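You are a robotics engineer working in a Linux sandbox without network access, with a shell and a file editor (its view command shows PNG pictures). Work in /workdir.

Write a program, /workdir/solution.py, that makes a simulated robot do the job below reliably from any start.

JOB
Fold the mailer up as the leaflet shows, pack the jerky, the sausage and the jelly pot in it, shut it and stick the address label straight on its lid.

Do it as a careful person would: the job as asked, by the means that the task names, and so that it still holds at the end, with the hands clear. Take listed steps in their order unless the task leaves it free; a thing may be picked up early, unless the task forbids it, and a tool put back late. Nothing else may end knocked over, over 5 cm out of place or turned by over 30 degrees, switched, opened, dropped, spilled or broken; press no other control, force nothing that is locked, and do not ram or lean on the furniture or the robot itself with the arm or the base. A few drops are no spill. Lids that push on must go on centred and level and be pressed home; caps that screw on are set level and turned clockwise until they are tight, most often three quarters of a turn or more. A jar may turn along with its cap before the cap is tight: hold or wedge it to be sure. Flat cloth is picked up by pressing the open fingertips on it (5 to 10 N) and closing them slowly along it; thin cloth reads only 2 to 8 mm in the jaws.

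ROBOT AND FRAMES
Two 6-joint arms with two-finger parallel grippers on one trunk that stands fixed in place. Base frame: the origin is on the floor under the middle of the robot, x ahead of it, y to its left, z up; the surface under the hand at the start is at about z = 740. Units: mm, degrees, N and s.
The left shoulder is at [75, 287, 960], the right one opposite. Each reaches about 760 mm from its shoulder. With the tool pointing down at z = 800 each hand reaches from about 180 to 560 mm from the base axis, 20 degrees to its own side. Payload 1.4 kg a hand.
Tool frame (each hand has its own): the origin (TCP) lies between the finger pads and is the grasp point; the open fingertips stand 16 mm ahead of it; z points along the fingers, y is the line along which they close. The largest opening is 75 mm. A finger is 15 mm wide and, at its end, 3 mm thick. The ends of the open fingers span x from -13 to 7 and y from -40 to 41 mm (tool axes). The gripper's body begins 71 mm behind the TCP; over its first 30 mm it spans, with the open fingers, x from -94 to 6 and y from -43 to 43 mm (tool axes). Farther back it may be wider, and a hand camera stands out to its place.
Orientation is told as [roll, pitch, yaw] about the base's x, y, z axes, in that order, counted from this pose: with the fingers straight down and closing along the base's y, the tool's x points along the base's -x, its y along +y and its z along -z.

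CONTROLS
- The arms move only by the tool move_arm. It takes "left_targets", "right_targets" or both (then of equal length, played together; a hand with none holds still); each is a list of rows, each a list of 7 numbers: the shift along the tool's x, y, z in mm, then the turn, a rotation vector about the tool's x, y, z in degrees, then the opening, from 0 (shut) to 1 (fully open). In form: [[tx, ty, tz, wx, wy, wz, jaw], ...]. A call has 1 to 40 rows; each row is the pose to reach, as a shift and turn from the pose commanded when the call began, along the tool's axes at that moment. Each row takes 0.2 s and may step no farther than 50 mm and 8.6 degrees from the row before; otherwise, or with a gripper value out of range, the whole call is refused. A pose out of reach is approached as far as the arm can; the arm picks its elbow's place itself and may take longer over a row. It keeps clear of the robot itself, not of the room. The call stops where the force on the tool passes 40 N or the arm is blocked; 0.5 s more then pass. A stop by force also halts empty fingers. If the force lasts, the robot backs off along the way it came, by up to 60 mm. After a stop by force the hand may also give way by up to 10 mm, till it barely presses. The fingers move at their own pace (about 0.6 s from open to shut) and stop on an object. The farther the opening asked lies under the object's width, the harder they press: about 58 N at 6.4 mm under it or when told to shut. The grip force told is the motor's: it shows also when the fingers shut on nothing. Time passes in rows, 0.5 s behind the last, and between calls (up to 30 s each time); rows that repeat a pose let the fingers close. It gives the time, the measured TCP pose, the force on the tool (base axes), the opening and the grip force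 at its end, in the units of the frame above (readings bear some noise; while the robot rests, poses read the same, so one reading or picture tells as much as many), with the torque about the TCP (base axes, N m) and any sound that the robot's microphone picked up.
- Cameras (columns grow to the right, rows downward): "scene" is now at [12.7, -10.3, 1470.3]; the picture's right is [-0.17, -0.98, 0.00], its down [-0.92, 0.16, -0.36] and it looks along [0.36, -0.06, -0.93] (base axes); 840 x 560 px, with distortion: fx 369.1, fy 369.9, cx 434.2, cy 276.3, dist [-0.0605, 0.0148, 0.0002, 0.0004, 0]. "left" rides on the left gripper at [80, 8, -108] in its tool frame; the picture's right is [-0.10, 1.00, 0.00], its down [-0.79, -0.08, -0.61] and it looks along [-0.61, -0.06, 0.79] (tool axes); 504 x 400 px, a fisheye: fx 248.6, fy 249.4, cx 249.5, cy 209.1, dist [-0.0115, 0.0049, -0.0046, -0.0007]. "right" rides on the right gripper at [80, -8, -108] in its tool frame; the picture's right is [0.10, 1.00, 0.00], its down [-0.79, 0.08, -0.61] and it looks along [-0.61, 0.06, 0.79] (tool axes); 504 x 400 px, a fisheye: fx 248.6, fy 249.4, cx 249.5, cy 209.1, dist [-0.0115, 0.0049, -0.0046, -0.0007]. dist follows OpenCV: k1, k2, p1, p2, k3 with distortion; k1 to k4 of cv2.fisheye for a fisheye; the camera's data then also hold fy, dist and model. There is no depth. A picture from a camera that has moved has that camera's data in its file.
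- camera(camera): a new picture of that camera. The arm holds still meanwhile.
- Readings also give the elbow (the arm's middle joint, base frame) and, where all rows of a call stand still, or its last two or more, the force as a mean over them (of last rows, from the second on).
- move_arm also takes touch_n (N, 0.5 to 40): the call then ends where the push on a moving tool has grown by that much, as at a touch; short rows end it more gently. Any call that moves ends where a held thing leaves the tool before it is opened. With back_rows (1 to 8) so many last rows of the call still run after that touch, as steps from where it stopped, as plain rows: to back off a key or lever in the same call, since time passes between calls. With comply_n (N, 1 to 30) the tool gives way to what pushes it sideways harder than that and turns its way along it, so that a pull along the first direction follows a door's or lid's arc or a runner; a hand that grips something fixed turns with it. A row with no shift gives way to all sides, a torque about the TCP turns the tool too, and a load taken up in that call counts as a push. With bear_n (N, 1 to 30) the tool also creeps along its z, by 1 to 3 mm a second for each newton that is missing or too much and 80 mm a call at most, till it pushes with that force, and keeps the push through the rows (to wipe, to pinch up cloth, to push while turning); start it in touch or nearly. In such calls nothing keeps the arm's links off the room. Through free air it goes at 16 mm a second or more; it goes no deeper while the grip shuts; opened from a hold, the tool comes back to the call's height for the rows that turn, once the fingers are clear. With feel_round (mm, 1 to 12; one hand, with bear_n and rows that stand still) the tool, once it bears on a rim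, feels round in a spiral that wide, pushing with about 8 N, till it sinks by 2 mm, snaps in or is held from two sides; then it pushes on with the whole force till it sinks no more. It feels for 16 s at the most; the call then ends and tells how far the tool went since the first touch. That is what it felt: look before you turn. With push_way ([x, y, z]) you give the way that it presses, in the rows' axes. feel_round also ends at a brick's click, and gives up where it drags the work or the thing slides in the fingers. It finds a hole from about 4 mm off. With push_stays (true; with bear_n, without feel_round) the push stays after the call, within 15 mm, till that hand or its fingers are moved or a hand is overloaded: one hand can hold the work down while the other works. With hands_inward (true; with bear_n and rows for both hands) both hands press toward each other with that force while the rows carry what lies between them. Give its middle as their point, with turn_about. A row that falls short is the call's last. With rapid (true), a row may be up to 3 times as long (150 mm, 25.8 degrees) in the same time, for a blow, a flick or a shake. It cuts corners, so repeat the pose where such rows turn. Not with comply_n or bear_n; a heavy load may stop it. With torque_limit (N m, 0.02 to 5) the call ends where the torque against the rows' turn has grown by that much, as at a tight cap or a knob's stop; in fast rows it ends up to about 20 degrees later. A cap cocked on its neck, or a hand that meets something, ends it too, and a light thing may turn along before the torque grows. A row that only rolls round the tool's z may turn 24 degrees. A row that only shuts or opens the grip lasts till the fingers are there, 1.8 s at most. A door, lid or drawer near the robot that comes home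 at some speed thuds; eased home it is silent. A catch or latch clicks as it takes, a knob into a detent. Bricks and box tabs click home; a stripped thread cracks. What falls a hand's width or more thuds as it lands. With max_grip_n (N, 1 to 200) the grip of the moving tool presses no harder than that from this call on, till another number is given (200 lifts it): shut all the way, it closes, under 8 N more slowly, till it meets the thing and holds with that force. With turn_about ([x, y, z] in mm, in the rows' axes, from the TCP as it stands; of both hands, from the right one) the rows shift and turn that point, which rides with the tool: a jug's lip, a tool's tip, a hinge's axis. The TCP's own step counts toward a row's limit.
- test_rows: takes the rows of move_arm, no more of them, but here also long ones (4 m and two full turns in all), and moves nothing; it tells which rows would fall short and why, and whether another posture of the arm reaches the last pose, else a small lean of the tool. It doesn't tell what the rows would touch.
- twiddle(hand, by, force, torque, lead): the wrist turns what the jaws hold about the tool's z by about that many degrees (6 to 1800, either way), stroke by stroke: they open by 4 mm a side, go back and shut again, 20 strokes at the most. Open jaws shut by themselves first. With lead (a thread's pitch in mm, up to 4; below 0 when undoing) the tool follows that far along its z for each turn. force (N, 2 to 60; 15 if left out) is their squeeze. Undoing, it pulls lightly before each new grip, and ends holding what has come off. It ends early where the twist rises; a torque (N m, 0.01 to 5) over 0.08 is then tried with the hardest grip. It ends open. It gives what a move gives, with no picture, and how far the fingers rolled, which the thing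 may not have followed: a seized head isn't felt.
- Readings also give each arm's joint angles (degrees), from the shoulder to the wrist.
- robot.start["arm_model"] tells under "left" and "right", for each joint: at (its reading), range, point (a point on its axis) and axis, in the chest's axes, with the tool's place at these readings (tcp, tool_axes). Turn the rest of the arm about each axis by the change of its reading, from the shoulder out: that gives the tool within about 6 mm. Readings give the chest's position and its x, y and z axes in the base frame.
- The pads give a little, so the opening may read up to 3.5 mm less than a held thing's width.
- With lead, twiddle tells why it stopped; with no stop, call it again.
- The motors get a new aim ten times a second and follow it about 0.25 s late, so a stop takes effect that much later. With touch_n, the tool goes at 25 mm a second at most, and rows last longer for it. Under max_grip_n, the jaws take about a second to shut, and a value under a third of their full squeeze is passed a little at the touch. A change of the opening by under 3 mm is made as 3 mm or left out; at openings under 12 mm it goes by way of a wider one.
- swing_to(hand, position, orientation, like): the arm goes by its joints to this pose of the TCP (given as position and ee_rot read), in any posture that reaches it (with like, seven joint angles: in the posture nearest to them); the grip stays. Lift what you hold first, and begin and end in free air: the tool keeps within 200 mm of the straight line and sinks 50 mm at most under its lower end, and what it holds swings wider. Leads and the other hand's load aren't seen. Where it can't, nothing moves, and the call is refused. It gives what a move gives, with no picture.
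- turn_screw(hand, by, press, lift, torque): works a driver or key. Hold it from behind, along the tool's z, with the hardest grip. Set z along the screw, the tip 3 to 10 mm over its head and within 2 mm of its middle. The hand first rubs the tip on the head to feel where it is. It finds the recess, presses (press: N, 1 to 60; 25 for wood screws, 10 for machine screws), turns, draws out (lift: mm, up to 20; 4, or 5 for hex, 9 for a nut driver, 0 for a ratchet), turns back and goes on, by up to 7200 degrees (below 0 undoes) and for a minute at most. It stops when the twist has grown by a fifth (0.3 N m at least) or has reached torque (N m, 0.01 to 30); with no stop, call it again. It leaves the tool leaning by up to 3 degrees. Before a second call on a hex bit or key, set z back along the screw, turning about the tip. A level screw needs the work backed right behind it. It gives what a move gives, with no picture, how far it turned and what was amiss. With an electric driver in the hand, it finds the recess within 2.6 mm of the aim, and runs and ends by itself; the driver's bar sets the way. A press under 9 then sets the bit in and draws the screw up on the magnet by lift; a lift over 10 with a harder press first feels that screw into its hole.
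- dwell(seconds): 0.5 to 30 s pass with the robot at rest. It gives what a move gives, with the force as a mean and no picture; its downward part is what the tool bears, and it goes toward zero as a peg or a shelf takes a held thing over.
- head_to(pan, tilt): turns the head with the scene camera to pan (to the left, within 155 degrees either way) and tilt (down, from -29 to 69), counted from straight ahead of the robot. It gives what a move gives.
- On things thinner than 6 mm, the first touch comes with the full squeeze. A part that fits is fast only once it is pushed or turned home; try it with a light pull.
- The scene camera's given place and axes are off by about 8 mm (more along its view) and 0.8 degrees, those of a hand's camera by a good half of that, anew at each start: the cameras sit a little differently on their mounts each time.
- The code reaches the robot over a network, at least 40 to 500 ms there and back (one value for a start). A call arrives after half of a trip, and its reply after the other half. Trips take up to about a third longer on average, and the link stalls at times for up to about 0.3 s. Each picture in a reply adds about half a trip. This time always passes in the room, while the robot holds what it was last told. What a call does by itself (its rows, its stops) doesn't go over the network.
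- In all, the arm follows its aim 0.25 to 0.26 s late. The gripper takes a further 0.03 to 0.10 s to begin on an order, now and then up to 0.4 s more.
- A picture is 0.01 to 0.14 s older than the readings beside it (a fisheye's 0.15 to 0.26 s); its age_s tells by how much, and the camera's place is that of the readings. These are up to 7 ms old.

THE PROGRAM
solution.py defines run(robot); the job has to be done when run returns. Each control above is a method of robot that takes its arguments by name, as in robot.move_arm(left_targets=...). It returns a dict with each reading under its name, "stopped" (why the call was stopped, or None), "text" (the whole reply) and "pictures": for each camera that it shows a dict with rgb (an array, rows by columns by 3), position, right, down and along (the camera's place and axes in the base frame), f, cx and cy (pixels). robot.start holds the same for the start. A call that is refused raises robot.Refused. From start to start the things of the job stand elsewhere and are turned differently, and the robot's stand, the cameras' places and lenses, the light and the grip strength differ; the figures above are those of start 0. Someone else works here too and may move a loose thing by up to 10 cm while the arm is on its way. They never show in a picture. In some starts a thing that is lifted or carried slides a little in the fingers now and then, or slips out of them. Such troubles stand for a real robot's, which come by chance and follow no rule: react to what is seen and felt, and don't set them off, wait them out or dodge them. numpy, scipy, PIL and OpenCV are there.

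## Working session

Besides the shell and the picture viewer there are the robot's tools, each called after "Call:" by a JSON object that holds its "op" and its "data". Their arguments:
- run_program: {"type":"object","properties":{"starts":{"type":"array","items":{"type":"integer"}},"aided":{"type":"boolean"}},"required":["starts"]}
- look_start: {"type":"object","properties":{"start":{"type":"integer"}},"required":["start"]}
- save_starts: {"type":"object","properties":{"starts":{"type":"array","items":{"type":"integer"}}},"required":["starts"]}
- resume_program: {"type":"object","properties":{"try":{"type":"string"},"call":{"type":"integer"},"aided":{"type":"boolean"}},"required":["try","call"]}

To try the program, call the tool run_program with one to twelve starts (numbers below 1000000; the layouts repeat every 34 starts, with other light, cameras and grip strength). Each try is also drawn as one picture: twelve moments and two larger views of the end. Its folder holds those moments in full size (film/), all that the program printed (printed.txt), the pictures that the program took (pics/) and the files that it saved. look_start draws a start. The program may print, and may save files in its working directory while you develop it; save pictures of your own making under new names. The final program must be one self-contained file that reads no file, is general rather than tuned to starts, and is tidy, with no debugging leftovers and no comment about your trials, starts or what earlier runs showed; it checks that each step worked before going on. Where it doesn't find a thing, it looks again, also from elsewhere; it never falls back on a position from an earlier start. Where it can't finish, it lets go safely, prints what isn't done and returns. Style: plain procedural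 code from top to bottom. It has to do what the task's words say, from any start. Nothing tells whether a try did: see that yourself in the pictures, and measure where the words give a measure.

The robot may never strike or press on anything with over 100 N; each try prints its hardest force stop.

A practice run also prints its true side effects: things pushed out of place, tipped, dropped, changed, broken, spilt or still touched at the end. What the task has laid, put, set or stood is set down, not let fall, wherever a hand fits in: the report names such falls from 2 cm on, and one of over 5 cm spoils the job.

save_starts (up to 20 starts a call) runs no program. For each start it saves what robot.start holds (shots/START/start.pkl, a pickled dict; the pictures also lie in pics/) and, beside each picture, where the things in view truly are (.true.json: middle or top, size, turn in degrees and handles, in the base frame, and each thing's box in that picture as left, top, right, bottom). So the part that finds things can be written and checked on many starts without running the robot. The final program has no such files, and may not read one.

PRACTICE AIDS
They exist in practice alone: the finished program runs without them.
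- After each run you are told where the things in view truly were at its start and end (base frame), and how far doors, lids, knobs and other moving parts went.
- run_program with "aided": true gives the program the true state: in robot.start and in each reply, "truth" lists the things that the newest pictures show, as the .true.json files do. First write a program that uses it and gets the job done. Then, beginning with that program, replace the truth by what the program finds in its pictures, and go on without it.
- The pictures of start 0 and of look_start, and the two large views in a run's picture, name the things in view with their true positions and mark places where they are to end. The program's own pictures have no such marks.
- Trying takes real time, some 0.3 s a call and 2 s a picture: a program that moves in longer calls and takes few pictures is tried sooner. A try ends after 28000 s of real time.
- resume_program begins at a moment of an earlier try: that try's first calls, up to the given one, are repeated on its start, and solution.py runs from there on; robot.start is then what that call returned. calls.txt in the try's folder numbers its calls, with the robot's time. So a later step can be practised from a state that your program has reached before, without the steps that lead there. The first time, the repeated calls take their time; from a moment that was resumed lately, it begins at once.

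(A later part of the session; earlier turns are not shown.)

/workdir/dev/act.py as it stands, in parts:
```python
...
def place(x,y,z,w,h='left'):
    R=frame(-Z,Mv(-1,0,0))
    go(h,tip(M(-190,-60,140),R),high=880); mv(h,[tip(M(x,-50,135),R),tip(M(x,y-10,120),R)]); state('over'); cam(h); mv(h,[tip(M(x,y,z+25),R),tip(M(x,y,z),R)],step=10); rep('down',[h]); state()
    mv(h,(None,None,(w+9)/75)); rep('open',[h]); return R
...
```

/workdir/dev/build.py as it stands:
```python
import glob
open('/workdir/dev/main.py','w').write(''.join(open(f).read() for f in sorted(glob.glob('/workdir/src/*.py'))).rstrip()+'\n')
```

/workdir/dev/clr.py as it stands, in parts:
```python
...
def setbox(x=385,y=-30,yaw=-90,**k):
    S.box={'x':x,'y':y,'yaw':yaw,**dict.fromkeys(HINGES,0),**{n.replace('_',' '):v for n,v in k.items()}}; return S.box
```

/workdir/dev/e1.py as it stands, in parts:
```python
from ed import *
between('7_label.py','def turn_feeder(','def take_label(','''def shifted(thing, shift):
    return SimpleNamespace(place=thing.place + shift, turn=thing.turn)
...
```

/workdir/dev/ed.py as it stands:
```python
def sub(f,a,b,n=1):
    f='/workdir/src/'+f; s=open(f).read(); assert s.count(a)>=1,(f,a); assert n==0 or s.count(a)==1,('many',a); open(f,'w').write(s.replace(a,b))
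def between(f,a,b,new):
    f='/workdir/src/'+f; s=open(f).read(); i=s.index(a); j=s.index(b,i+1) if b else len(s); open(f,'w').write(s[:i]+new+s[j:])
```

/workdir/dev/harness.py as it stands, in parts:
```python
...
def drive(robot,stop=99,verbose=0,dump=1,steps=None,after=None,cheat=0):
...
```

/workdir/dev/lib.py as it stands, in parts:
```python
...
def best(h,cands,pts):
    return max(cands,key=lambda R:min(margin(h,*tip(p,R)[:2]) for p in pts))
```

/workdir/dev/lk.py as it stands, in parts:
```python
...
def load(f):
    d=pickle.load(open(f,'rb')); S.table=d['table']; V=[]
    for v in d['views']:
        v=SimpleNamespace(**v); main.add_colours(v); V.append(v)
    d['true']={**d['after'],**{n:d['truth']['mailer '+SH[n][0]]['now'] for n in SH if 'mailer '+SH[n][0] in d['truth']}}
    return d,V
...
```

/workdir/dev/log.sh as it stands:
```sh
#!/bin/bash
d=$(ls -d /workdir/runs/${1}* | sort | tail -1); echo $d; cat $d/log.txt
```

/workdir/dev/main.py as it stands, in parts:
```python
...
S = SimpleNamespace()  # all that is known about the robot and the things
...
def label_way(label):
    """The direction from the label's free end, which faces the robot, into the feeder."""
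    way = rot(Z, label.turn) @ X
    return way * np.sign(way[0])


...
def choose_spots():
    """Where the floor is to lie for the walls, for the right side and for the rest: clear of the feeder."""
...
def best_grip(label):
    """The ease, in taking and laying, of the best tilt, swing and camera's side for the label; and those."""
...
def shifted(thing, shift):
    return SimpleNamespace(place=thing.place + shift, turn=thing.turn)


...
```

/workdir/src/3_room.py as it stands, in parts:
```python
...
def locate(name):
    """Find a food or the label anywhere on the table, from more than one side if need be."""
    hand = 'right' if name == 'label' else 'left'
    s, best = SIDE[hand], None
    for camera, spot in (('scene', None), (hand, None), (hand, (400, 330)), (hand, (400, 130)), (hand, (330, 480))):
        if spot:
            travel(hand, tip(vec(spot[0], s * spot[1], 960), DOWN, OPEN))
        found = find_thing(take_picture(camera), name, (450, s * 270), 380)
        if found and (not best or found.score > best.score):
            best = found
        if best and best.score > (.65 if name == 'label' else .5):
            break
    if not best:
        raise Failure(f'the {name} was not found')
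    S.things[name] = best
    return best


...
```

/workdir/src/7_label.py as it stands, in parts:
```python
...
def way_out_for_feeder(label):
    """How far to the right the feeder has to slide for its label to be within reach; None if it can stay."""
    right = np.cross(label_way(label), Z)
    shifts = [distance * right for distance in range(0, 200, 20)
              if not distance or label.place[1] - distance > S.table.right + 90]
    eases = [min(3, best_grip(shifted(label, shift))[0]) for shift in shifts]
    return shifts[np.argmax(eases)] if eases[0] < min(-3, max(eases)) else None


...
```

```bash
cd /workdir/dev; cat > t40.py <<'E'
from clr import *
import pickle
L=pickle.load(open('layouts.pkl','rb'))
for s in range(34):
    d=L[s]
    vars(S).update(d); choose_spots(); x,y,_=S.spots['rest']; setbox(460,y)
    lab=S.things['label']; right=np.cross(label_way(lab),Z)
    e,g=best_grip(lab)
    print(s,lab.place[:2],lab.turn,round(e),g,'' if e>=7 else [(dist,round(e),g) for dist in (40,80,120,140,160) for e,g in [best_grip(shifted(lab,dist*right))]], S.table.right)
E
python t40.py
```

```text
0 [ 210. -449.] 17.0 4 (45, 15, 1) [(40, 4, (45, 15, 1)), (80, 4, (45, 15, 1)), (120, 4, (45, 15, 1)), (140, 4, (45, 15, 1)), (160, 2, (40, 15, 1))] -720.0
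1 [ 477. -474.] 7.0 8 (45, -15, -1)  -480.0
2 [ 388. -403.] -15.0 7 (45, 0, -1) [(40, 8, (45, 15, -1)), (80, 8, (45, 0, -1)), (120, 8, (45, 0, -1)), (140, 8, (45, -15, -1)), (160, 8, (45, -15, -1))] -605.0
3 [ 361. -466.] -31.0 8 (45, 0, -1)  -765.0
4 [ 386. -324.] -19.0 8 (45, 0, -1)  -640.0
5 [ 381. -388.] -29.0 8 (45, 0, -1)  -620.0
6 [ 522. -374.] -30.0 8 (45, 0, -1)  -600.0
7 [ 339. -471.] 12.0 8 (45, 30, 1)  -630.0
8 [ 395. -451.] 29.0 4 (45, 15, 1) [(40, 4, (45, 15, 1)), (80, 4, (45, 15, 1)), (120, -5, (45, 0, 1)), (140, -5, (45, 0, 1)), (160, -5, (45, 0, 1))] -620.0
9 [ 492. -268.] -21.0 8 (45, 0, -1)  -615.0
10 [ 252. -314.] 36.0 6 (45, 45, 1) [(40, 3, (45, 30, 1)), (80, 3, (45, 30, 1)), (120, 3, (45, 30, 1)), (140, -1, (45, 30, 1)), (160, -3, (45, 15, 1))] -685.0
11 [ 455. -350.] -22.0 8 (45, 0, -1)  -630.0
12 [ 561. -358.] -38.0 8 (45, 0, -1)  -590.0
13 [ 296. -365.] -12.0 7 (45, -30, -1)  -775.0
14 [ 358. -357.] 2.0 8 (45, 30, 1)  -495.0
15 [ 428. -378.] -24.0 8 (45, 0, -1)  -795.0
16 [ 551. -471.] 10.0 8 (45, -15, -1)  -615.0
17 [ 595. -261.] -36.0 8 (45, 0, -1)  -635.0
18 [ 381. -471.] -37.0 8 (45, 0, -1)  -704.415
19 [ 449. -499.] 24.0 4 (45, 15, 1) [(40, 4, (45, 15, 1)), (80, -5, (45, 0, 1)), (120, -5, (45, 0, 1)), (140, -17, (45, -30, -1)), (160, -19, (45, -15, 1))] -690.0
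20 [ 520. -409.] 5.0 8 (45, 0, -1)  -620.0
21 [ 449. -419.] 1.0 8 (45, 0, -1)  -710.0
22 [ 440. -423.] -2.0 8 (45, 0, -1)  -600.0
23 [ 511. -356.] -15.0 8 (45, 0, -1)  -645.0
24 [ 319. -485.] 4.0 8 (45, 30, 1)  -700.0
25 [ 381. -550.] 29.0 1 (45, 15, 1) [(40, -5, (45, 0, 1)), (80, -5, (45, 0, 1)), (120, -19, (45, -15, 1)), (140, -19, (45, -15, 1)), (160, -19, (45, -15, 1))] -545.0
26 [ 509. -354.] -2.0 8 (45, 0, -1)  -575.0
27 [ 505. -354.] -10.0 8 (45, 0, -1)  -615.0
28 [ 485. -461.] 14.0 8 (45, 30, 1)  -551.53
29 [ 557. -286.] 16.0 8 (45, 0, -1)  -480.0
30 [ 241. -356.] -12.0 -29 (45, 0, 1) [(40, -29, (45, 0, 1)), (80, -14, (45, 45, 1)), (120, 8, (45, 30, 1)), (140, 8, (45, 30, 1)), (160, 8, (45, 30, 1))] -625.0
31 [ 421. -286.] -27.0 8 (45, 0, -1)  -570.0
32 [ 535. -410.] 10.0 8 (45, 0, -1)  -705.0
33 [ 433. -346.] -27.0 8 (45, 0, -1)  -575.0
```

```bash
cd /workdir/dev; python - <<'E'
from ed import *
sub('7_label.py',"[min(3, best_grip(shifted(label, shift))[0]) for shift in shifts]","[best_grip(shifted(label, shift))[0] for shift in shifts]")
E
python build.py
```

```text
(no output)
```

Call:
{"op": "resume_program", "data": {"try": "089_start30", "call": 51, "aided": true}}

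```text
start 30: the program ran to its end; ended at 258 s after 77 calls; force stops 0; side effects: none; picture: runs/098_start30/film.png
truly, at the start (base frame, mm): mailer middle [371.0, 23.0, 741.0], turned -133.0 degrees; jerky middle [276.0, 424.0, 750.0], turned -130.0 degrees; mailer inside top [374.0, 20.0, 743.0], turned -133.0 degrees; sausage middle [525.0, 344.0, 758.0], turned -144.0 degrees; jelly pot middle [234.0, 243.0, 759.0], turned -102.0 degrees; address label middle [241.0, -356.0, 815.0], turned -102.0 degrees; label feeder middle [281.0, -365.0, 777.0], turned -102.0 degrees; mailer left front ear middle [388.0, 179.0, 741.0], turned to -0.0 degrees (shut 90.0, open 0.0); mailer front wall middle [302.0, 88.0, 741.0], turned to 0.0 degrees (shut 90.0, open 0.0); mailer left outer wall middle [464.0, 122.0, 741.0], turned to 0.0 degrees (shut 90.0, open 0.0); mailer left wall top middle [490.0, 149.0, 741.0], turned to 0.0 degrees (shut 90.0, open 0.0); mailer left inner wall middle [515.0, 176.0, 741.0], turned to 0.0 degrees (shut 90.0, open 0.0); mailer right lid wing middle [432.0, -192.0, 741.0], turned to 0.0 degrees (shut 90.0, open 0.0); mailer right back ear middle [355.0, -133.0, 741.0], turned to 0.0 degrees (shut 90.0, open 0.0); mailer right front ear middle [217.0, -4.0, 741.0], turned to -0.0 degrees (shut 90.0, open 0.0); mailer right inner wall middle [228.0, -131.0, 741.0], turned to 0.0 degrees (shut 90.0, open 0.0)
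truly, at the end (base frame, mm): mailer middle [371.0, 23.0, 741.0], turned -133.0 degrees; jerky middle [276.0, 424.0, 750.0], turned -130.0 degrees; mailer inside top [374.0, 20.0, 743.0], turned -133.0 degrees; sausage middle [525.0, 344.0, 758.0], turned -144.0 degrees; jelly pot middle [234.0, 243.0, 759.0], turned -102.0 degrees; address label middle [248.0, -403.0, 815.0], turned -21.0 degrees; label feeder middle [282.0, -364.0, 777.0], turned -102.0 degrees; mailer left front ear middle [388.0, 179.0, 741.0], turned to -0.0 degrees (shut 90.0, open 0.0); mailer right lid wing middle [432.0, -192.0, 741.0], turned to 0.0 degrees (shut 90.0, open 0.0); mailer right back ear middle [355.0, -133.0, 741.0], turned to 0.0 degrees (shut 90.0, open 0.0); mailer left inner wall middle [515.0, 176.0, 741.0], turned to 0.0 degrees (shut 90.0, open 0.0); mailer left wall top middle [490.0, 149.0, 741.0], turned to 0.0 degrees (shut 90.0, open 0.0); mailer right inner wall middle [228.0, -131.0, 741.0], turned to 0.0 degrees (shut 90.0, open 0.0); mailer left outer wall middle [464.0, 122.0, 741.0], turned to 0.0 degrees (shut 90.0, open 0.0); mailer front wall middle [302.0, 88.0, 741.0], turned to 0.0 degrees (shut 90.0, open 0.0); mailer right wall top middle [253.0, -104.0, 741.0], turned to 0.0 degrees (shut 90.0, open 0.0)
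truly, parts that move: mailer left front ear turns from 90 (shut) to 0 (open) degrees: -0 at the start, -0 to -0 on the way, -0 at the end; mailer front wall turns from 90 (shut) to 0 (open) degrees: 0 at the start, 0 to 0 on the way, 0 at the end; mailer left outer wall turns from 90 (shut) to 0 (open) degrees: 0 at the start, 0 to 0 on the way, 0 at the end; mailer left wall top turns from 90 (shut) to 0 (open) degrees: 0 at the start, 0 to 0 on the way, 0 at the end; mailer left inner wall turns from 90 (shut) to 0 (open) degrees: 0 at the start, 0 to 0 on the way, 0 at the end; mailer right lid wing turns from 90 (shut) to 0 (open) degrees: 0 at the start, 0 to 0 on the way, 0 at the end; mailer right back ear turns from 90 (shut) to 0 (open) degrees: 0 at the start, 0 to 0 on the way, 0 at the end; mailer right front ear turns from 90 (shut) to 0 (open) degrees: -0 at the start, -0 to -0 on the way, -0 at the end
checkpoint 0.1 1 51
1@51 real 230s
```

```bash
cd /workdir/dev; ./log.sh 098 | grep -v slide_feeder
```

```text
/workdir/runs/098_start30
  52 find label scene 0.86 err [-7. -2.] 0
[ -27.9 -137.2    0. ]
  76 find label scene 0.63 err [-5.  0.] -1
  78 find label right None
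  81 find label right 0.59 err [ 613. -110.] 11
  84 find label right None
  87 find label right 0.58 err [9. 6.] -84
  91 find label right 0.75 err [-4.  3.] -0
  93 take_label:1917 addre218,-493,128 y-102 t49 r[ 455 -261 150]g0
grip (45, 30, 1) 7.418027905486667
  96 held_label:1923 addre475,-58,139 y-90 t21 r[ 25 -18 151]g0
  held (45, 30, 1) (np.float64(0.0), np.float64(-3.000000000000003))
[475.0, -58.0, 879.0] -90.0 21 [441.7 -55.3 891.3]
  100  addre470,-58,119 y-90 t21 r[ 25 -19 151]g40
  101  addre373,-368,192 y177 t89 r[ 320 -111 222]g75
```

```bash
cd /workdir/dev; python - <<'E'
from ed import *
sub('3_room.py',"if found and (not best or found.score > best.score):","if found and found.place[0] < S.table.back and (not best or found.score > best.score):")
E
python build.py; cat > ../solution.py <<'E'
import sys; sys.path.insert(0,'/workdir/dev')
from harness import *
from harness import drive
def run(robot): drive(robot)
E
cp ../solution.py stub.py; df -h /workdir | tail -1; du -sh ../runs
```

```text
/dev/vda        252G  3.6G   78G   5% /
1.9G	../runs
```

Call:
{"op": "run_program", "data": {"starts": [1,2,9,17,22,31,13,25], "aided": true}}

```text
start 1: the program ran to its end; ended at 1699 s after 884 calls; force stops 1, the hardest at 40 N; side effects: none; picture: runs/099_start1/film.png
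truly, at the start (base frame, mm): mailer middle [407.0, -67.0, 741.0], turned -122.0 degrees; jerky middle [589.0, 204.0, 750.0], turned -125.0 degrees; mailer inside top [410.0, -69.0, 743.0], turned -122.0 degrees; sausage middle [308.0, 225.0, 758.0], turned 81.0 degrees; jelly pot middle [452.0, 274.0, 759.0], turned -110.0 degrees; address label middle [477.0, -474.0, 815.0], turned -83.0 degrees; mailer right front ear middle [260.0, -122.0, 741.0], turned to -0.0 degrees (shut 90.0, open 0.0); mailer right outer wall middle [335.0, -181.0, 741.0], turned to 0.0 degrees (shut 90.0, open 0.0); mailer front wall middle [326.0, -16.0, 741.0], turned to 0.0 degrees (shut 90.0, open 0.0); mailer right wall top middle [315.0, -213.0, 741.0], turned to 0.0 degrees (shut 90.0, open 0.0); mailer right inner wall middle [295.0, -245.0, 741.0], turned to 0.0 degrees (shut 90.0, open 0.0); mailer right back ear middle [421.0, -223.0, 741.0], turned to 0.0 degrees (shut 90.0, open 0.0); mailer back wall middle [488.0, -118.0, 741.0], turned to -0.0 degrees (shut 90.0, open 0.0); mailer left front ear middle [394.0, 90.0, 741.0], turned to -0.0 degrees (shut 90.0, open 0.0); mailer left outer wall middle [479.0, 48.0, 741.0], turned to 0.0 degrees (shut 90.0, open 0.0); mailer right lid wing middle [507.0, -266.0, 741.0], turned to 0.0 degrees (shut 90.0, open 0.0)
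truly, at the end (base frame, mm): mailer middle [252.0, 90.0, 741.0], turned -102.0 degrees; jerky middle [219.0, 95.0, 753.0], turned 78.0 degrees; mailer inside top [256.0, 89.0, 743.0], turned -102.0 degrees; sausage middle [270.0, 91.0, 761.0], turned -102.0 degrees; jelly pot middle [215.0, 94.0, 782.0], turned -112.0 degrees; address label middle [477.0, -474.0, 815.0], turned -83.0 degrees; mailer left lid wing middle [310.0, 175.0, 872.0], turned to 78.0 degrees (shut 90.0, open 0.0); mailer left wall top middle [273.0, 186.0, 810.0], turned to 91.2 degrees (shut 90.0, open 0.0); mailer left outer wall middle [274.0, 189.0, 776.0], turned to 89.6 degrees (shut 90.0, open 0.0); mailer left inner wall middle [273.0, 182.0, 776.0], turned to 88.2 degrees (shut 90.0, open 0.0); label feeder middle [517.0, -470.0, 777.0], turned -83.0 degrees; mailer tuck flap middle [287.0, 83.0, 938.0], turned to 76.5 degrees (shut 90.0, open 0.0); mailer lid middle [314.0, 77.0, 870.0], turned to -1.4 degrees (shut 90.0, open 0.0); mailer back wall middle [312.0, 77.0, 776.0], turned to 89.7 degrees (shut 90.0, open 0.0); mailer right lid wing middle [272.0, -22.0, 871.0], turned to 51.5 degrees (shut 90.0, open 0.0); mailer front wall middle [192.0, 104.0, 776.0], turned to 90.0 degrees (shut 90.0, open 0.0)
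truly, parts that move: mailer right front ear turns from 90 (shut) to 0 (open) degrees: -0 at the start, -23.2 to 145.1 on the way, 89.5 at the end; mailer right outer wall turns from 90 (shut) to 0 (open) degrees: 0 at the start, 0 to 90.3 on the way, 89.6 at the end; mailer front wall turns from 90 (shut) to 0 (open) degrees: 0 at the start, 0 to 144.8 on the way, 90 at the end; mailer right wall top turns from 90 (shut) to 0 (open) degrees: 0 at the start, 0 to 95.5 on the way, 94 at the end; mailer right inner wall turns from 90 (shut) to 0 (open) degrees: 0 at the start, 0 to 112.3 on the way, 85.4 at the end; mailer right back ear turns from 90 (shut) to 0 (open) degrees: 0 at the start, -21 to 147.3 on the way, 89.5 at the end; mailer back wall turns from 90 (shut) to 0 (open) degrees: -0 at the start, -0 to 144 on the way, 89.7 at the end; mailer left front ear turns from 90 (shut) to 0 (open) degrees: -0 at the start, -23.2 to 134.9 on the way, 89.5 at the end
0@0 1@51 2@109 3@154 4@216 5@277 6@303 7@365 8@427 9@516 10@576 11@607 12@646 13@674 14@695 15@711 FAILURE the lid could not be shut real 2786s

start 2: the program ran to its end; ended at 1848 s after 812 calls; force stops 1, the hardest at 40 N; side effects: parcel box right side is still touched; picture: runs/099_start2/film.png
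truly, at the start (base frame, mm): mailer middle [318.0, -42.0, 741.0], turned -124.0 degrees; jerky middle [579.0, 72.0, 750.0], turned -138.0 degrees; mailer inside top [321.0, -44.0, 743.0], turned -124.0 degrees; sausage middle [290.0, 355.0, 758.0], turned 121.0 degrees; jelly pot middle [540.0, 296.0, 759.0], turned 165.0 degrees; address label middle [388.0, -403.0, 815.0], turned -105.0 degrees; mailer right outer wall middle [243.0, -155.0, 741.0], turned to 0.0 degrees (shut 90.0, open 0.0); mailer right back ear middle [327.0, -199.0, 741.0], turned to 0.0 degrees (shut 90.0, open 0.0); mailer back wall middle [398.0, -95.0, 741.0], turned to -0.0 degrees (shut 90.0, open 0.0); mailer right wall top middle [222.0, -187.0, 741.0], turned to 0.0 degrees (shut 90.0, open 0.0); mailer left front ear middle [308.0, 114.0, 741.0], turned to -0.0 degrees (shut 90.0, open 0.0); mailer right front ear middle [169.0, -94.0, 741.0], turned to -0.0 degrees (shut 90.0, open 0.0); mailer front wall middle [238.0, 11.0, 741.0], turned to 0.0 degrees (shut 90.0, open 0.0); mailer right inner wall middle [201.0, -218.0, 741.0], turned to 0.0 degrees (shut 90.0, open 0.0); mailer left outer wall middle [393.0, 71.0, 741.0], turned to 0.0 degrees (shut 90.0, open 0.0); mailer left wall top middle [414.0, 102.0, 741.0], turned to 0.0 degrees (shut 90.0, open 0.0)
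truly, at the end (base frame, mm): mailer middle [270.0, -1.0, 741.0], turned -124.0 degrees; jerky middle [258.0, 4.0, 753.0], turned 56.0 degrees; sausage middle [305.0, -22.0, 761.0], turned 56.0 degrees; jelly pot middle [258.0, 1.0, 782.0], turned -60.0 degrees; address label middle [388.0, -403.0, 815.0], turned -105.0 degrees; label feeder middle [428.0, -413.0, 777.0], turned -105.0 degrees; mailer left lid wing middle [336.0, 68.0, 857.0], turned to 80.4 degrees (shut 90.0, open 0.0); mailer right lid wing middle [228.0, -95.0, 858.0], turned to 61.9 degrees (shut 90.0, open 0.0); mailer left wall top middle [325.0, 80.0, 810.0], turned to 91.7 degrees (shut 90.0, open 0.0); mailer left outer wall middle [327.0, 83.0, 776.0], turned to 89.6 degrees (shut 90.0, open 0.0); mailer left inner wall middle [323.0, 77.0, 776.0], turned to 87.7 degrees (shut 90.0, open 0.0); mailer right wall top middle [215.0, -81.0, 810.0], turned to 94.7 degrees (shut 90.0, open 0.0); mailer lid middle [303.0, -23.0, 866.0], turned to 21.7 degrees (shut 90.0, open 0.0); mailer tuck flap middle [260.0, 6.0, 932.0], turned to 49.5 degrees (shut 90.0, open 0.0); mailer right outer wall middle [213.0, -84.0, 776.0], turned to 89.6 degrees (shut 90.0, open 0.0); mailer right inner wall middle [217.0, -79.0, 776.0], turned to 85.2 degrees (shut 90.0, open 0.0)
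truly, parts that move: mailer right outer wall turns from 90 (shut) to 0 (open) degrees: 0 at the start, 0 to 90.3 on the way, 89.6 at the end; mailer right back ear turns from 90 (shut) to 0 (open) degrees: 0 at the start, -27.7 to 140.8 on the way, 89.5 at the end; mailer back wall turns from 90 (shut) to 0 (open) degrees: -0 at the start, -0 to 146.4 on the way, 89.8 at the end; mailer right wall top turns from 90 (shut) to 0 (open) degrees: 0 at the start, 0 to 97.2 on the way, 94.7 at the end; mailer left front ear turns from 90 (shut) to 0 (open) degrees: -0 at the start, -26.1 to 138.4 on the way, 89.5 at the end; mailer right front ear turns from 90 (shut) to 0 (open) degrees: -0 at the start, -26.1 to 150.1 on the way, 89.5 at the end; mailer front wall turns from 90 (shut) to 0 (open) degrees: 0 at the start, 0 to 145.9 on the way, 90.5 at the end; mailer right inner wall turns from 90 (shut) to 0 (open) degrees: 0 at the start, 0 to 111.1 on the way, 85.2 at the end
0@0 1@51 2@81 3@126 4@187 5@249 6@275 7@337 8@403 9@504 10@561 11@582 12@600 13@618 14@639 15@655 FAILURE the lid could not be shut real 3225s

start 9: the program ran to its end; ended at 1001 s after 590 calls; force stops 2, the hardest at 40 N; side effects: parcel box is still touched; picture: runs/099_start9/film.png
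truly, at the start (base frame, mm): mailer middle [517.0, 17.0, 741.0], turned 119.0 degrees; jerky middle [211.0, 412.0, 750.0], turned 91.0 degrees; mailer inside top [514.0, 15.0, 743.0], turned 119.0 degrees; sausage middle [387.0, 369.0, 758.0], turned -44.0 degrees; jelly pot middle [311.0, 542.0, 759.0], turned -69.0 degrees; address label middle [492.0, -268.0, 815.0], turned -111.0 degrees; label feeder middle [530.0, -282.0, 777.0], turned -111.0 degrees; mailer left lid wing middle [408.0, -178.0, 741.0], turned to 0.0 degrees (shut 90.0, open 0.0); mailer tuck flap middle [272.0, -122.0, 741.0], turned to -0.0 degrees (shut 90.0, open 0.0); mailer lid middle [351.0, -77.0, 741.0], turned to -0.0 degrees (shut 90.0, open 0.0); mailer left back ear middle [496.0, -139.0, 741.0], turned to 0.0 degrees (shut 90.0, open 0.0); mailer back wall middle [433.0, -31.0, 741.0], turned to -0.0 degrees (shut 90.0, open 0.0); mailer left inner wall middle [621.0, -167.0, 741.0], turned to 0.0 degrees (shut 90.0, open 0.0); mailer left wall top middle [602.0, -134.0, 741.0], turned to 0.0 degrees (shut 90.0, open 0.0); mailer left outer wall middle [584.0, -101.0, 741.0], turned to 0.0 degrees (shut 90.0, open 0.0)
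truly, at the end (base frame, mm): mailer middle [340.0, 194.0, 741.0], turned -125.0 degrees; jerky middle [262.0, 446.0, 750.0], turned 61.0 degrees; mailer inside top [344.0, 192.0, 743.0], turned -125.0 degrees; sausage middle [415.0, 596.0, 758.0], turned -28.0 degrees; jelly pot middle [311.0, 542.0, 759.0], turned -69.0 degrees; mailer front wall middle [288.0, 231.0, 776.0], turned to 86.5 degrees (shut 90.0, open 0.0); mailer left front ear middle [354.0, 336.0, 774.0], turned to -13.1 degrees (shut 90.0, open 0.0); mailer left outer wall middle [418.0, 306.0, 741.0], turned to 0.0 degrees (shut 90.0, open 0.0); mailer back wall middle [393.0, 158.0, 776.0], turned to 85.5 degrees (shut 90.0, open 0.0); mailer left back ear middle [468.0, 258.0, 774.0], turned to -10.2 degrees (shut 90.0, open 0.0); mailer tuck flap middle [403.0, 151.0, 961.0], turned to -1.3 degrees (shut 90.0, open 0.0); mailer right lid wing middle [327.0, 65.0, 871.0], turned to 16.8 degrees (shut 90.0, open 0.0); mailer left wall top middle [439.0, 337.0, 742.0], turned to 0.1 degrees (shut 90.0, open 0.0); mailer right front ear middle [255.0, 134.0, 776.0], turned to 87.8 degrees (shut 90.0, open 0.0); mailer lid middle [398.0, 154.0, 870.0], turned to 1.1 degrees (shut 90.0, open 0.0); mailer left lid wing middle [464.0, 249.0, 871.0], turned to 0.1 degrees (shut 90.0, open 0.0)
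truly, parts that move: mailer left lid wing turns from 90 (shut) to 0 (open) degrees: 0 at the start, 0 to 0.1 on the way, 0.1 at the end; mailer tuck flap turns from 90 (shut) to 0 (open) degrees: -0 at the start, -3.8 to 4.5 on the way, -1.3 at the end; mailer lid turns from 90 (shut) to 0 (open) degrees: -0 at the start, -58 to 12.1 on the way, 1.1 at the end; mailer left back ear turns from 90 (shut) to 0 (open) degrees: 0 at the start, -23.5 to 0.1 on the way, -10.2 at the end; mailer back wall turns from 90 (shut) to 0 (open) degrees: -0 at the start, -0 to 145 on the way, 85.5 at the end; mailer left inner wall turns from 90 (shut) to 0 (open) degrees: 0 at the start, 0 to 0.1 on the way, 0 at the end; mailer left wall top turns from 90 (shut) to 0 (open) degrees: 0 at the start, -0.1 to 0.2 on the way, 0.1 at the end; mailer left outer wall turns from 90 (shut) to 0 (open) degrees: 0 at the start, 0 to 0.3 on the way, 0 at the end
0@0 1@51 2@89 3@134 4@199 5@262 6@288 7@350 FAILURE the right hand could not get there: out of reach real 1753s

start 17: the program ran to its end; ended at 1027 s after 558 calls; force stops 3, the hardest at 40 N; side effects: parcel box is still touched; picture: runs/099_start17/film.png
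truly, at the start (base frame, mm): mailer middle [416.0, -15.0, 741.0], turned -80.0 degrees; jerky middle [565.0, 290.0, 750.0], turned 145.0 degrees; mailer inside top [420.0, -14.0, 743.0], turned -80.0 degrees; sausage middle [371.0, 314.0, 758.0], turned -15.0 degrees; jelly pot middle [398.0, 399.0, 759.0], turned -57.0 degrees; address label middle [595.0, -261.0, 815.0], turned -126.0 degrees; mailer left inner wall middle [381.0, 193.0, 741.0], turned to 0.0 degrees (shut 90.0, open 0.0); mailer left wall top middle [387.0, 156.0, 741.0], turned to 0.0 degrees (shut 90.0, open 0.0); mailer left outer wall middle [393.0, 119.0, 741.0], turned to 0.0 degrees (shut 90.0, open 0.0); mailer left front ear middle [302.0, 93.0, 741.0], turned to -0.0 degrees (shut 90.0, open 0.0); mailer left back ear middle [488.0, 124.0, 741.0], turned to 0.0 degrees (shut 90.0, open 0.0); mailer front wall middle [322.0, -31.0, 741.0], turned to 0.0 degrees (shut 90.0, open 0.0); mailer right inner wall middle [451.0, -222.0, 741.0], turned to 0.0 degrees (shut 90.0, open 0.0); mailer right front ear middle [343.0, -154.0, 741.0], turned to -0.0 degrees (shut 90.0, open 0.0); mailer left lid wing middle [585.0, 131.0, 741.0], turned to 0.0 degrees (shut 90.0, open 0.0); mailer right wall top middle [445.0, -186.0, 741.0], turned to 0.0 degrees (shut 90.0, open 0.0)
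truly, at the end (base frame, mm): 
truly, parts that move: mailer left inner wall turns from 90 (shut) to 0 (open) degrees: 0 at the start, 0 to 0 on the way, 0 at the end; mailer left wall top turns from 90 (shut) to 0 (open) degrees: 0 at the start, 0 to 0 on the way, -0 at the end; mailer left outer wall turns from 90 (shut) to 0 (open) degrees: 0 at the start, 0 to 0.1 on the way, 0 at the end; mailer left front ear turns from 90 (shut) to 0 (open) degrees: -0 at the start, -26.6 to -0 on the way, -12.2 at the end; mailer left back ear turns from 90 (shut) to 0 (open) degrees: 0 at the start, -29 to 0.1 on the way, -13.7 at the end; mailer front wall turns from 90 (shut) to 0 (open) degrees: 0 at the start, 0 to 146 on the way, 83.8 at the end; mailer right inner wall turns from 90 (shut) to 0 (open) degrees: 0 at the start, 0 to 0.1 on the way, 0 at the end; mailer right front ear turns from 90 (shut) to 0 (open) degrees: -0 at the start, -26.6 to 150.8 on the way, 89.7 at the end
0@0 1@51 2@96 3@132 4@195 5@256 6@282 7@384 8@435 FAILURE the left ears could not be folded in real 1795s

start 22: the program ran to its end; ended at 1759 s after 954 calls; force stops 0; side effects: none; picture: runs/099_start22/film.png
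truly, at the start (base frame, mm): mailer middle [369.0, -66.0, 741.0], turned -97.0 degrees; jerky middle [688.0, 123.0, 750.0], turned 118.0 degrees; mailer inside top [373.0, -67.0, 743.0], turned -97.0 degrees; sausage middle [394.0, 423.0, 758.0], turned -101.0 degrees; jelly pot middle [535.0, 221.0, 759.0], turned 132.0 degrees; address label middle [440.0, -423.0, 815.0], turned -92.0 degrees; mailer front wall middle [274.0, -55.0, 741.0], turned to 0.0 degrees (shut 90.0, open 0.0); mailer right front ear middle [260.0, -180.0, 741.0], turned to -0.0 degrees (shut 90.0, open 0.0); mailer right outer wall middle [353.0, -201.0, 741.0], turned to 0.0 degrees (shut 90.0, open 0.0); mailer right wall top middle [349.0, -239.0, 741.0], turned to 0.0 degrees (shut 90.0, open 0.0); mailer back wall middle [464.0, -78.0, 741.0], turned to -0.0 degrees (shut 90.0, open 0.0); mailer left front ear middle [290.0, 69.0, 741.0], turned to -0.0 degrees (shut 90.0, open 0.0); mailer right back ear middle [448.0, -202.0, 741.0], turned to 0.0 degrees (shut 90.0, open 0.0); mailer left outer wall middle [385.0, 68.0, 741.0], turned to 0.0 degrees (shut 90.0, open 0.0); mailer left inner wall middle [394.0, 143.0, 741.0], turned to 0.0 degrees (shut 90.0, open 0.0); mailer right inner wall middle [344.0, -276.0, 741.0], turned to 0.0 degrees (shut 90.0, open 0.0)
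truly, at the end (base frame, mm): mailer middle [311.0, 93.0, 741.0], turned -105.0 degrees; jerky middle [288.0, 93.0, 753.0], turned -104.0 degrees; mailer inside top [315.0, 92.0, 743.0], turned -105.0 degrees; sausage middle [335.0, 87.0, 761.0], turned 76.0 degrees; jelly pot middle [271.0, 85.0, 782.0], turned 120.0 degrees; address label middle [440.0, -423.0, 815.0], turned -92.0 degrees; mailer left lid wing middle [353.0, 179.0, 858.0], turned to 80.1 degrees (shut 90.0, open 0.0); mailer left wall top middle [337.0, 187.0, 810.0], turned to 90.8 degrees (shut 90.0, open 0.0); label feeder middle [481.0, -424.0, 777.0], turned -92.0 degrees; mailer left outer wall middle [338.0, 190.0, 776.0], turned to 89.6 degrees (shut 90.0, open 0.0); mailer left inner wall middle [336.0, 183.0, 776.0], turned to 88.6 degrees (shut 90.0, open 0.0); mailer tuck flap middle [302.0, 95.0, 913.0], turned to 85.2 degrees (shut 90.0, open 0.0); mailer lid middle [352.0, 82.0, 866.0], turned to 22.6 degrees (shut 90.0, open 0.0); mailer front wall middle [252.0, 109.0, 776.0], turned to 90.1 degrees (shut 90.0, open 0.0); mailer back wall middle [372.0, 76.0, 776.0], turned to 88.5 degrees (shut 90.0, open 0.0); mailer right lid wing middle [305.0, -12.0, 859.0], turned to 58.6 degrees (shut 90.0, open 0.0)
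truly, parts that move: mailer front wall turns from 90 (shut) to 0 (open) degrees: 0 at the start, 0 to 147.1 on the way, 90.1 at the end; mailer right front ear turns from 90 (shut) to 0 (open) degrees: -0 at the start, -27.9 to 146.3 on the way, 89.5 at the end; mailer right outer wall turns from 90 (shut) to 0 (open) degrees: 0 at the start, 0 to 90.3 on the way, 89.6 at the end; mailer right wall top turns from 90 (shut) to 0 (open) degrees: 0 at the start, -0.1 to 99.2 on the way, 93.9 at the end; mailer back wall turns from 90 (shut) to 0 (open) degrees: -0 at the start, -0 to 146.3 on the way, 88.5 at the end; mailer left front ear turns from 90 (shut) to 0 (open) degrees: -0 at the start, -27.9 to 136.5 on the way, 89.5 at the end; mailer right back ear turns from 90 (shut) to 0 (open) degrees: 0 at the start, -27.4 to 148 on the way, 89.5 at the end; mailer left outer wall turns from 90 (shut) to 0 (open) degrees: 0 at the start, 0 to 90.4 on the way, 89.6 at the end
0@0 1@51 2@106 3@160 4@274 5@339 6@378 7@440 8@549 9@618 10@672 11@693 12@711 13@729 14@750 15@766 FAILURE the lid could not be shut real 2880s

start 31: the program ran to its end; ended at 1137 s after 611 calls; force stops 1, the hardest at 40 N; side effects: parcel box on the floor; picture: runs/099_start31/film.png
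truly, at the start (base frame, mm): mailer middle [457.0, 99.0, 741.0], turned -110.0 degrees; jerky middle [498.0, 506.0, 750.0], turned 81.0 degrees; mailer inside top [461.0, 98.0, 743.0], turned -110.0 degrees; sausage middle [473.0, 377.0, 758.0], turned 160.0 degrees; jelly pot middle [412.0, 509.0, 759.0], turned -9.0 degrees; address label middle [421.0, -286.0, 815.0], turned -117.0 degrees; label feeder middle [457.0, -304.0, 777.0], turned -117.0 degrees; mailer right inner wall middle [387.0, -99.0, 741.0], turned to 0.0 degrees (shut 90.0, open 0.0); mailer right wall top middle [399.0, -64.0, 741.0], turned to 0.0 degrees (shut 90.0, open 0.0); mailer right outer wall middle [412.0, -28.0, 741.0], turned to 0.0 degrees (shut 90.0, open 0.0); mailer right back ear middle [505.0, -50.0, 741.0], turned to 0.0 degrees (shut 90.0, open 0.0); mailer right front ear middle [326.0, 13.0, 741.0], turned to -0.0 degrees (shut 90.0, open 0.0)
truly, at the end (base frame, mm): mailer middle [-109.0, -643.0, 61.0], turned -175.0 degrees; jerky middle [520.0, 538.0, 750.0], turned 5.0 degrees; mailer inside top [-109.0, -646.0, 58.0], turned -175.0 degrees; sausage middle [391.0, 602.0, 758.0], turned -169.0 degrees; jelly pot middle [366.0, 661.0, 759.0], turned -8.0 degrees; address label middle [421.0, -286.0, 815.0], turned -117.0 degrees; label feeder middle [457.0, -304.0, 777.0], turned -117.0 degrees
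truly, parts that move: mailer right inner wall turns from 90 (shut) to 0 (open) degrees: 0 at the start, 0 to 112.2 on the way, 88.4 at the end; mailer right wall top turns from 90 (shut) to 0 (open) degrees: 0 at the start, 0 to 99.4 on the way, 72 at the end; mailer right outer wall turns from 90 (shut) to 0 (open) degrees: 0 at the start, 0 to 90.4 on the way, 88.9 at the end; mailer right back ear turns from 90 (shut) to 0 (open) degrees: 0 at the start, -43 to 148.4 on the way, 89.3 at the end; mailer right front ear turns from 90 (shut) to 0 (open) degrees: -0 at the start, -28 to 149.8 on the way, 89.3 at the end; mailer left front ear turns from 90 (shut) to 0 (open) degrees: -0 at the start, -28 to -0 on the way, -13.7 at the end; mailer left inner wall turns from 90 (shut) to 0 (open) degrees: 0 at the start, 0 to 0.1 on the way, 0.1 at the end; mailer left wall top turns from 90 (shut) to 0 (open) degrees: 0 at the start, -0.1 to 0.1 on the way, -0.1 at the end
0@0 1@51 2@94 3@175 4@238 5@306 6@332 7@396 FAILURE the left hand could not get there: out of reach real 1966s

start 13: the program ran to its end; ended at 1674 s after 831 calls; force stops 3, the hardest at 40 N; side effects: none; picture: runs/099_start13/film.png
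truly, at the start (base frame, mm): mailer middle [408.0, -11.0, 741.0], turned -128.0 degrees; jerky middle [528.0, 283.0, 750.0], turned -113.0 degrees; mailer inside top [411.0, -14.0, 743.0], turned -128.0 degrees; sausage middle [398.0, 418.0, 758.0], turned 79.0 degrees; jelly pot middle [302.0, 336.0, 759.0], turned -111.0 degrees; address label middle [296.0, -365.0, 815.0], turned -102.0 degrees; mailer right outer wall middle [324.0, -117.0, 741.0], turned to 0.0 degrees (shut 90.0, open 0.0); mailer right wall top middle [300.0, -147.0, 741.0], turned to 0.0 degrees (shut 90.0, open 0.0); mailer right front ear middle [256.0, -50.0, 741.0], turned to -0.0 degrees (shut 90.0, open 0.0); mailer right inner wall middle [277.0, -176.0, 741.0], turned to 0.0 degrees (shut 90.0, open 0.0); mailer right back ear middle [405.0, -168.0, 741.0], turned to 0.0 degrees (shut 90.0, open 0.0); mailer front wall middle [333.0, 48.0, 741.0], turned to 0.0 degrees (shut 90.0, open 0.0); mailer back wall middle [483.0, -71.0, 741.0], turned to -0.0 degrees (shut 90.0, open 0.0); mailer right lid wing middle [486.0, -220.0, 741.0], turned to 0.0 degrees (shut 90.0, open 0.0); mailer lid middle [557.0, -129.0, 741.0], turned to -0.0 degrees (shut 90.0, open 0.0); mailer left front ear middle [412.0, 146.0, 741.0], turned to -0.0 degrees (shut 90.0, open 0.0)
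truly, at the end (base frame, mm): mailer middle [288.0, 15.0, 742.0], turned -111.0 degrees; jerky middle [276.0, 16.0, 753.0], turned 69.0 degrees; sausage middle [326.0, -1.0, 761.0], turned -111.0 degrees; jelly pot middle [277.0, 17.0, 782.0], turned -121.0 degrees; address label middle [296.0, -365.0, 815.0], turned -102.0 degrees; label feeder middle [336.0, -373.0, 777.0], turned -102.0 degrees; mailer left lid wing middle [334.0, 91.0, 857.0], turned to 94.9 degrees (shut 90.0, open 0.0); mailer left wall top middle [323.0, 106.0, 810.0], turned to 91.1 degrees (shut 90.0, open 0.0); mailer right lid wing middle [269.0, -86.0, 858.0], turned to 62.8 degrees (shut 90.0, open 0.0); mailer left outer wall middle [324.0, 109.0, 776.0], turned to 89.6 degrees (shut 90.0, open 0.0); mailer left inner wall middle [321.0, 103.0, 776.0], turned to 88.3 degrees (shut 90.0, open 0.0); mailer right wall top middle [253.0, -76.0, 810.0], turned to 94.9 degrees (shut 90.0, open 0.0); mailer tuck flap middle [276.0, 20.0, 921.0], turned to 68.7 degrees (shut 90.0, open 0.0); mailer right outer wall middle [252.0, -79.0, 776.0], turned to 89.6 degrees (shut 90.0, open 0.0); mailer right inner wall middle [254.0, -73.0, 776.0], turned to 85.3 degrees (shut 90.0, open 0.0); mailer lid middle [325.0, 1.0, 866.0], turned to 22.3 degrees (shut 90.0, open 0.0)
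truly, parts that move: mailer right outer wall turns from 90 (shut) to 0 (open) degrees: 0 at the start, 0 to 90.4 on the way, 89.6 at the end; mailer right wall top turns from 90 (shut) to 0 (open) degrees: 0 at the start, 0 to 97.5 on the way, 94.9 at the end; mailer right front ear turns from 90 (shut) to 0 (open) degrees: -0 at the start, -26.6 to 149.8 on the way, 89.5 at the end; mailer right inner wall turns from 90 (shut) to 0 (open) degrees: 0 at the start, 0 to 111.2 on the way, 85.3 at the end; mailer right back ear turns from 90 (shut) to 0 (open) degrees: 0 at the start, -25.6 to 151.4 on the way, 89.5 at the end; mailer front wall turns from 90 (shut) to 0 (open) degrees: 0 at the start, 0 to 146 on the way, 90.6 at the end; mailer back wall turns from 90 (shut) to 0 (open) degrees: -0 at the start, -0 to 145.7 on the way, 89.3 at the end; mailer right lid wing turns from 90 (shut) to 0 (open) degrees: 0 at the start, 0 to 117.7 on the way, 62.8 at the end
0@0 1@51 2@103 3@168 4@229 5@288 6@314 7@376 8@442 9@498 10@557 11@578 12@596 13@625 14@646 15@666 FAILURE the lid could not be shut real 2652s

start 25: the program ran to its end; ended at 2195 s after 996 calls; force stops 0; side effects: none; picture: runs/099_start25/film.png
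truly, at the start (base frame, mm): mailer middle [332.0, -70.0, 741.0], turned -97.0 degrees; jerky middle [567.0, 161.0, 750.0], turned -21.0 degrees; mailer inside top [336.0, -70.0, 743.0], turned -97.0 degrees; sausage middle [317.0, 194.0, 758.0], turned -168.0 degrees; jelly pot middle [538.0, 355.0, 759.0], turned 100.0 degrees; address label middle [381.0, -550.0, 815.0], turned -61.0 degrees; mailer left wall top middle [353.0, 102.0, 741.0], turned to 0.0 degrees (shut 90.0, open 0.0); mailer left inner wall middle [357.0, 139.0, 741.0], turned to 0.0 degrees (shut 90.0, open 0.0); mailer left outer wall middle [348.0, 65.0, 741.0], turned to 0.0 degrees (shut 90.0, open 0.0); mailer left front ear middle [253.0, 66.0, 741.0], turned to -0.0 degrees (shut 90.0, open 0.0); mailer right outer wall middle [316.0, -204.0, 741.0], turned to 0.0 degrees (shut 90.0, open 0.0); mailer front wall middle [237.0, -58.0, 741.0], turned to 0.0 degrees (shut 90.0, open 0.0); mailer right front ear middle [223.0, -183.0, 741.0], turned to -0.0 degrees (shut 90.0, open 0.0); mailer back wall middle [428.0, -81.0, 741.0], turned to -0.0 degrees (shut 90.0, open 0.0); mailer right wall top middle [311.0, -242.0, 741.0], turned to 0.0 degrees (shut 90.0, open 0.0); mailer right back ear middle [411.0, -205.0, 741.0], turned to 0.0 degrees (shut 90.0, open 0.0)
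truly, at the end (base frame, mm): mailer middle [276.0, 13.0, 741.0], turned -107.0 degrees; jerky middle [260.0, 14.0, 753.0], turned -111.0 degrees; sausage middle [305.0, -8.0, 761.0], turned 74.0 degrees; jelly pot middle [255.0, 17.0, 782.0], turned 90.0 degrees; address label middle [381.0, -550.0, 815.0], turned -61.0 degrees; label feeder middle [417.0, -530.0, 777.0], turned -61.0 degrees; mailer right lid wing middle [272.0, -106.0, 862.0], turned to 4.9 degrees (shut 90.0, open 0.0); mailer left lid wing middle [311.0, 92.0, 851.0], turned to 99.0 degrees (shut 90.0, open 0.0); mailer left wall top middle [305.0, 106.0, 810.0], turned to 91.0 degrees (shut 90.0, open 0.0); mailer left outer wall middle [306.0, 109.0, 776.0], turned to 89.6 degrees (shut 90.0, open 0.0); mailer left inner wall middle [304.0, 103.0, 776.0], turned to 88.4 degrees (shut 90.0, open 0.0); mailer right wall top middle [248.0, -81.0, 810.0], turned to 94.8 degrees (shut 90.0, open 0.0); mailer right outer wall middle [247.0, -84.0, 776.0], turned to 89.6 degrees (shut 90.0, open 0.0); mailer tuck flap middle [251.0, 20.0, 903.0], turned to 81.9 degrees (shut 90.0, open 0.0); mailer right inner wall middle [249.0, -77.0, 776.0], turned to 84.6 degrees (shut 90.0, open 0.0); mailer lid middle [307.0, 3.0, 863.0], turned to 29.7 degrees (shut 90.0, open 0.0)
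truly, parts that move: mailer left wall top turns from 90 (shut) to 0 (open) degrees: 0 at the start, 0 to 99.4 on the way, 91 at the end; mailer left inner wall turns from 90 (shut) to 0 (open) degrees: 0 at the start, 0 to 110.1 on the way, 88.4 at the end; mailer left outer wall turns from 90 (shut) to 0 (open) degrees: 0 at the start, 0 to 90.3 on the way, 89.6 at the end; mailer left front ear turns from 90 (shut) to 0 (open) degrees: -0 at the start, -27.9 to 140.4 on the way, 89.5 at the end; mailer right outer wall turns from 90 (shut) to 0 (open) degrees: 0 at the start, 0 to 90.4 on the way, 89.6 at the end; mailer front wall turns from 90 (shut) to 0 (open) degrees: 0 at the start, 0 to 147 on the way, 90.2 at the end; mailer right front ear turns from 90 (shut) to 0 (open) degrees: -0 at the start, -27.9 to 150.9 on the way, 89.5 at the end; mailer back wall turns from 90 (shut) to 0 (open) degrees: -0 at the start, -0 to 142.4 on the way, 89.8 at the end
0@0 1@51 2@86 3@122 4@187 5@250 6@276 7@339 8@520 9@609 10@671 11@692 12@723 13@741 14@762 15@778 FAILURE the lid could not be shut real 3684s
```

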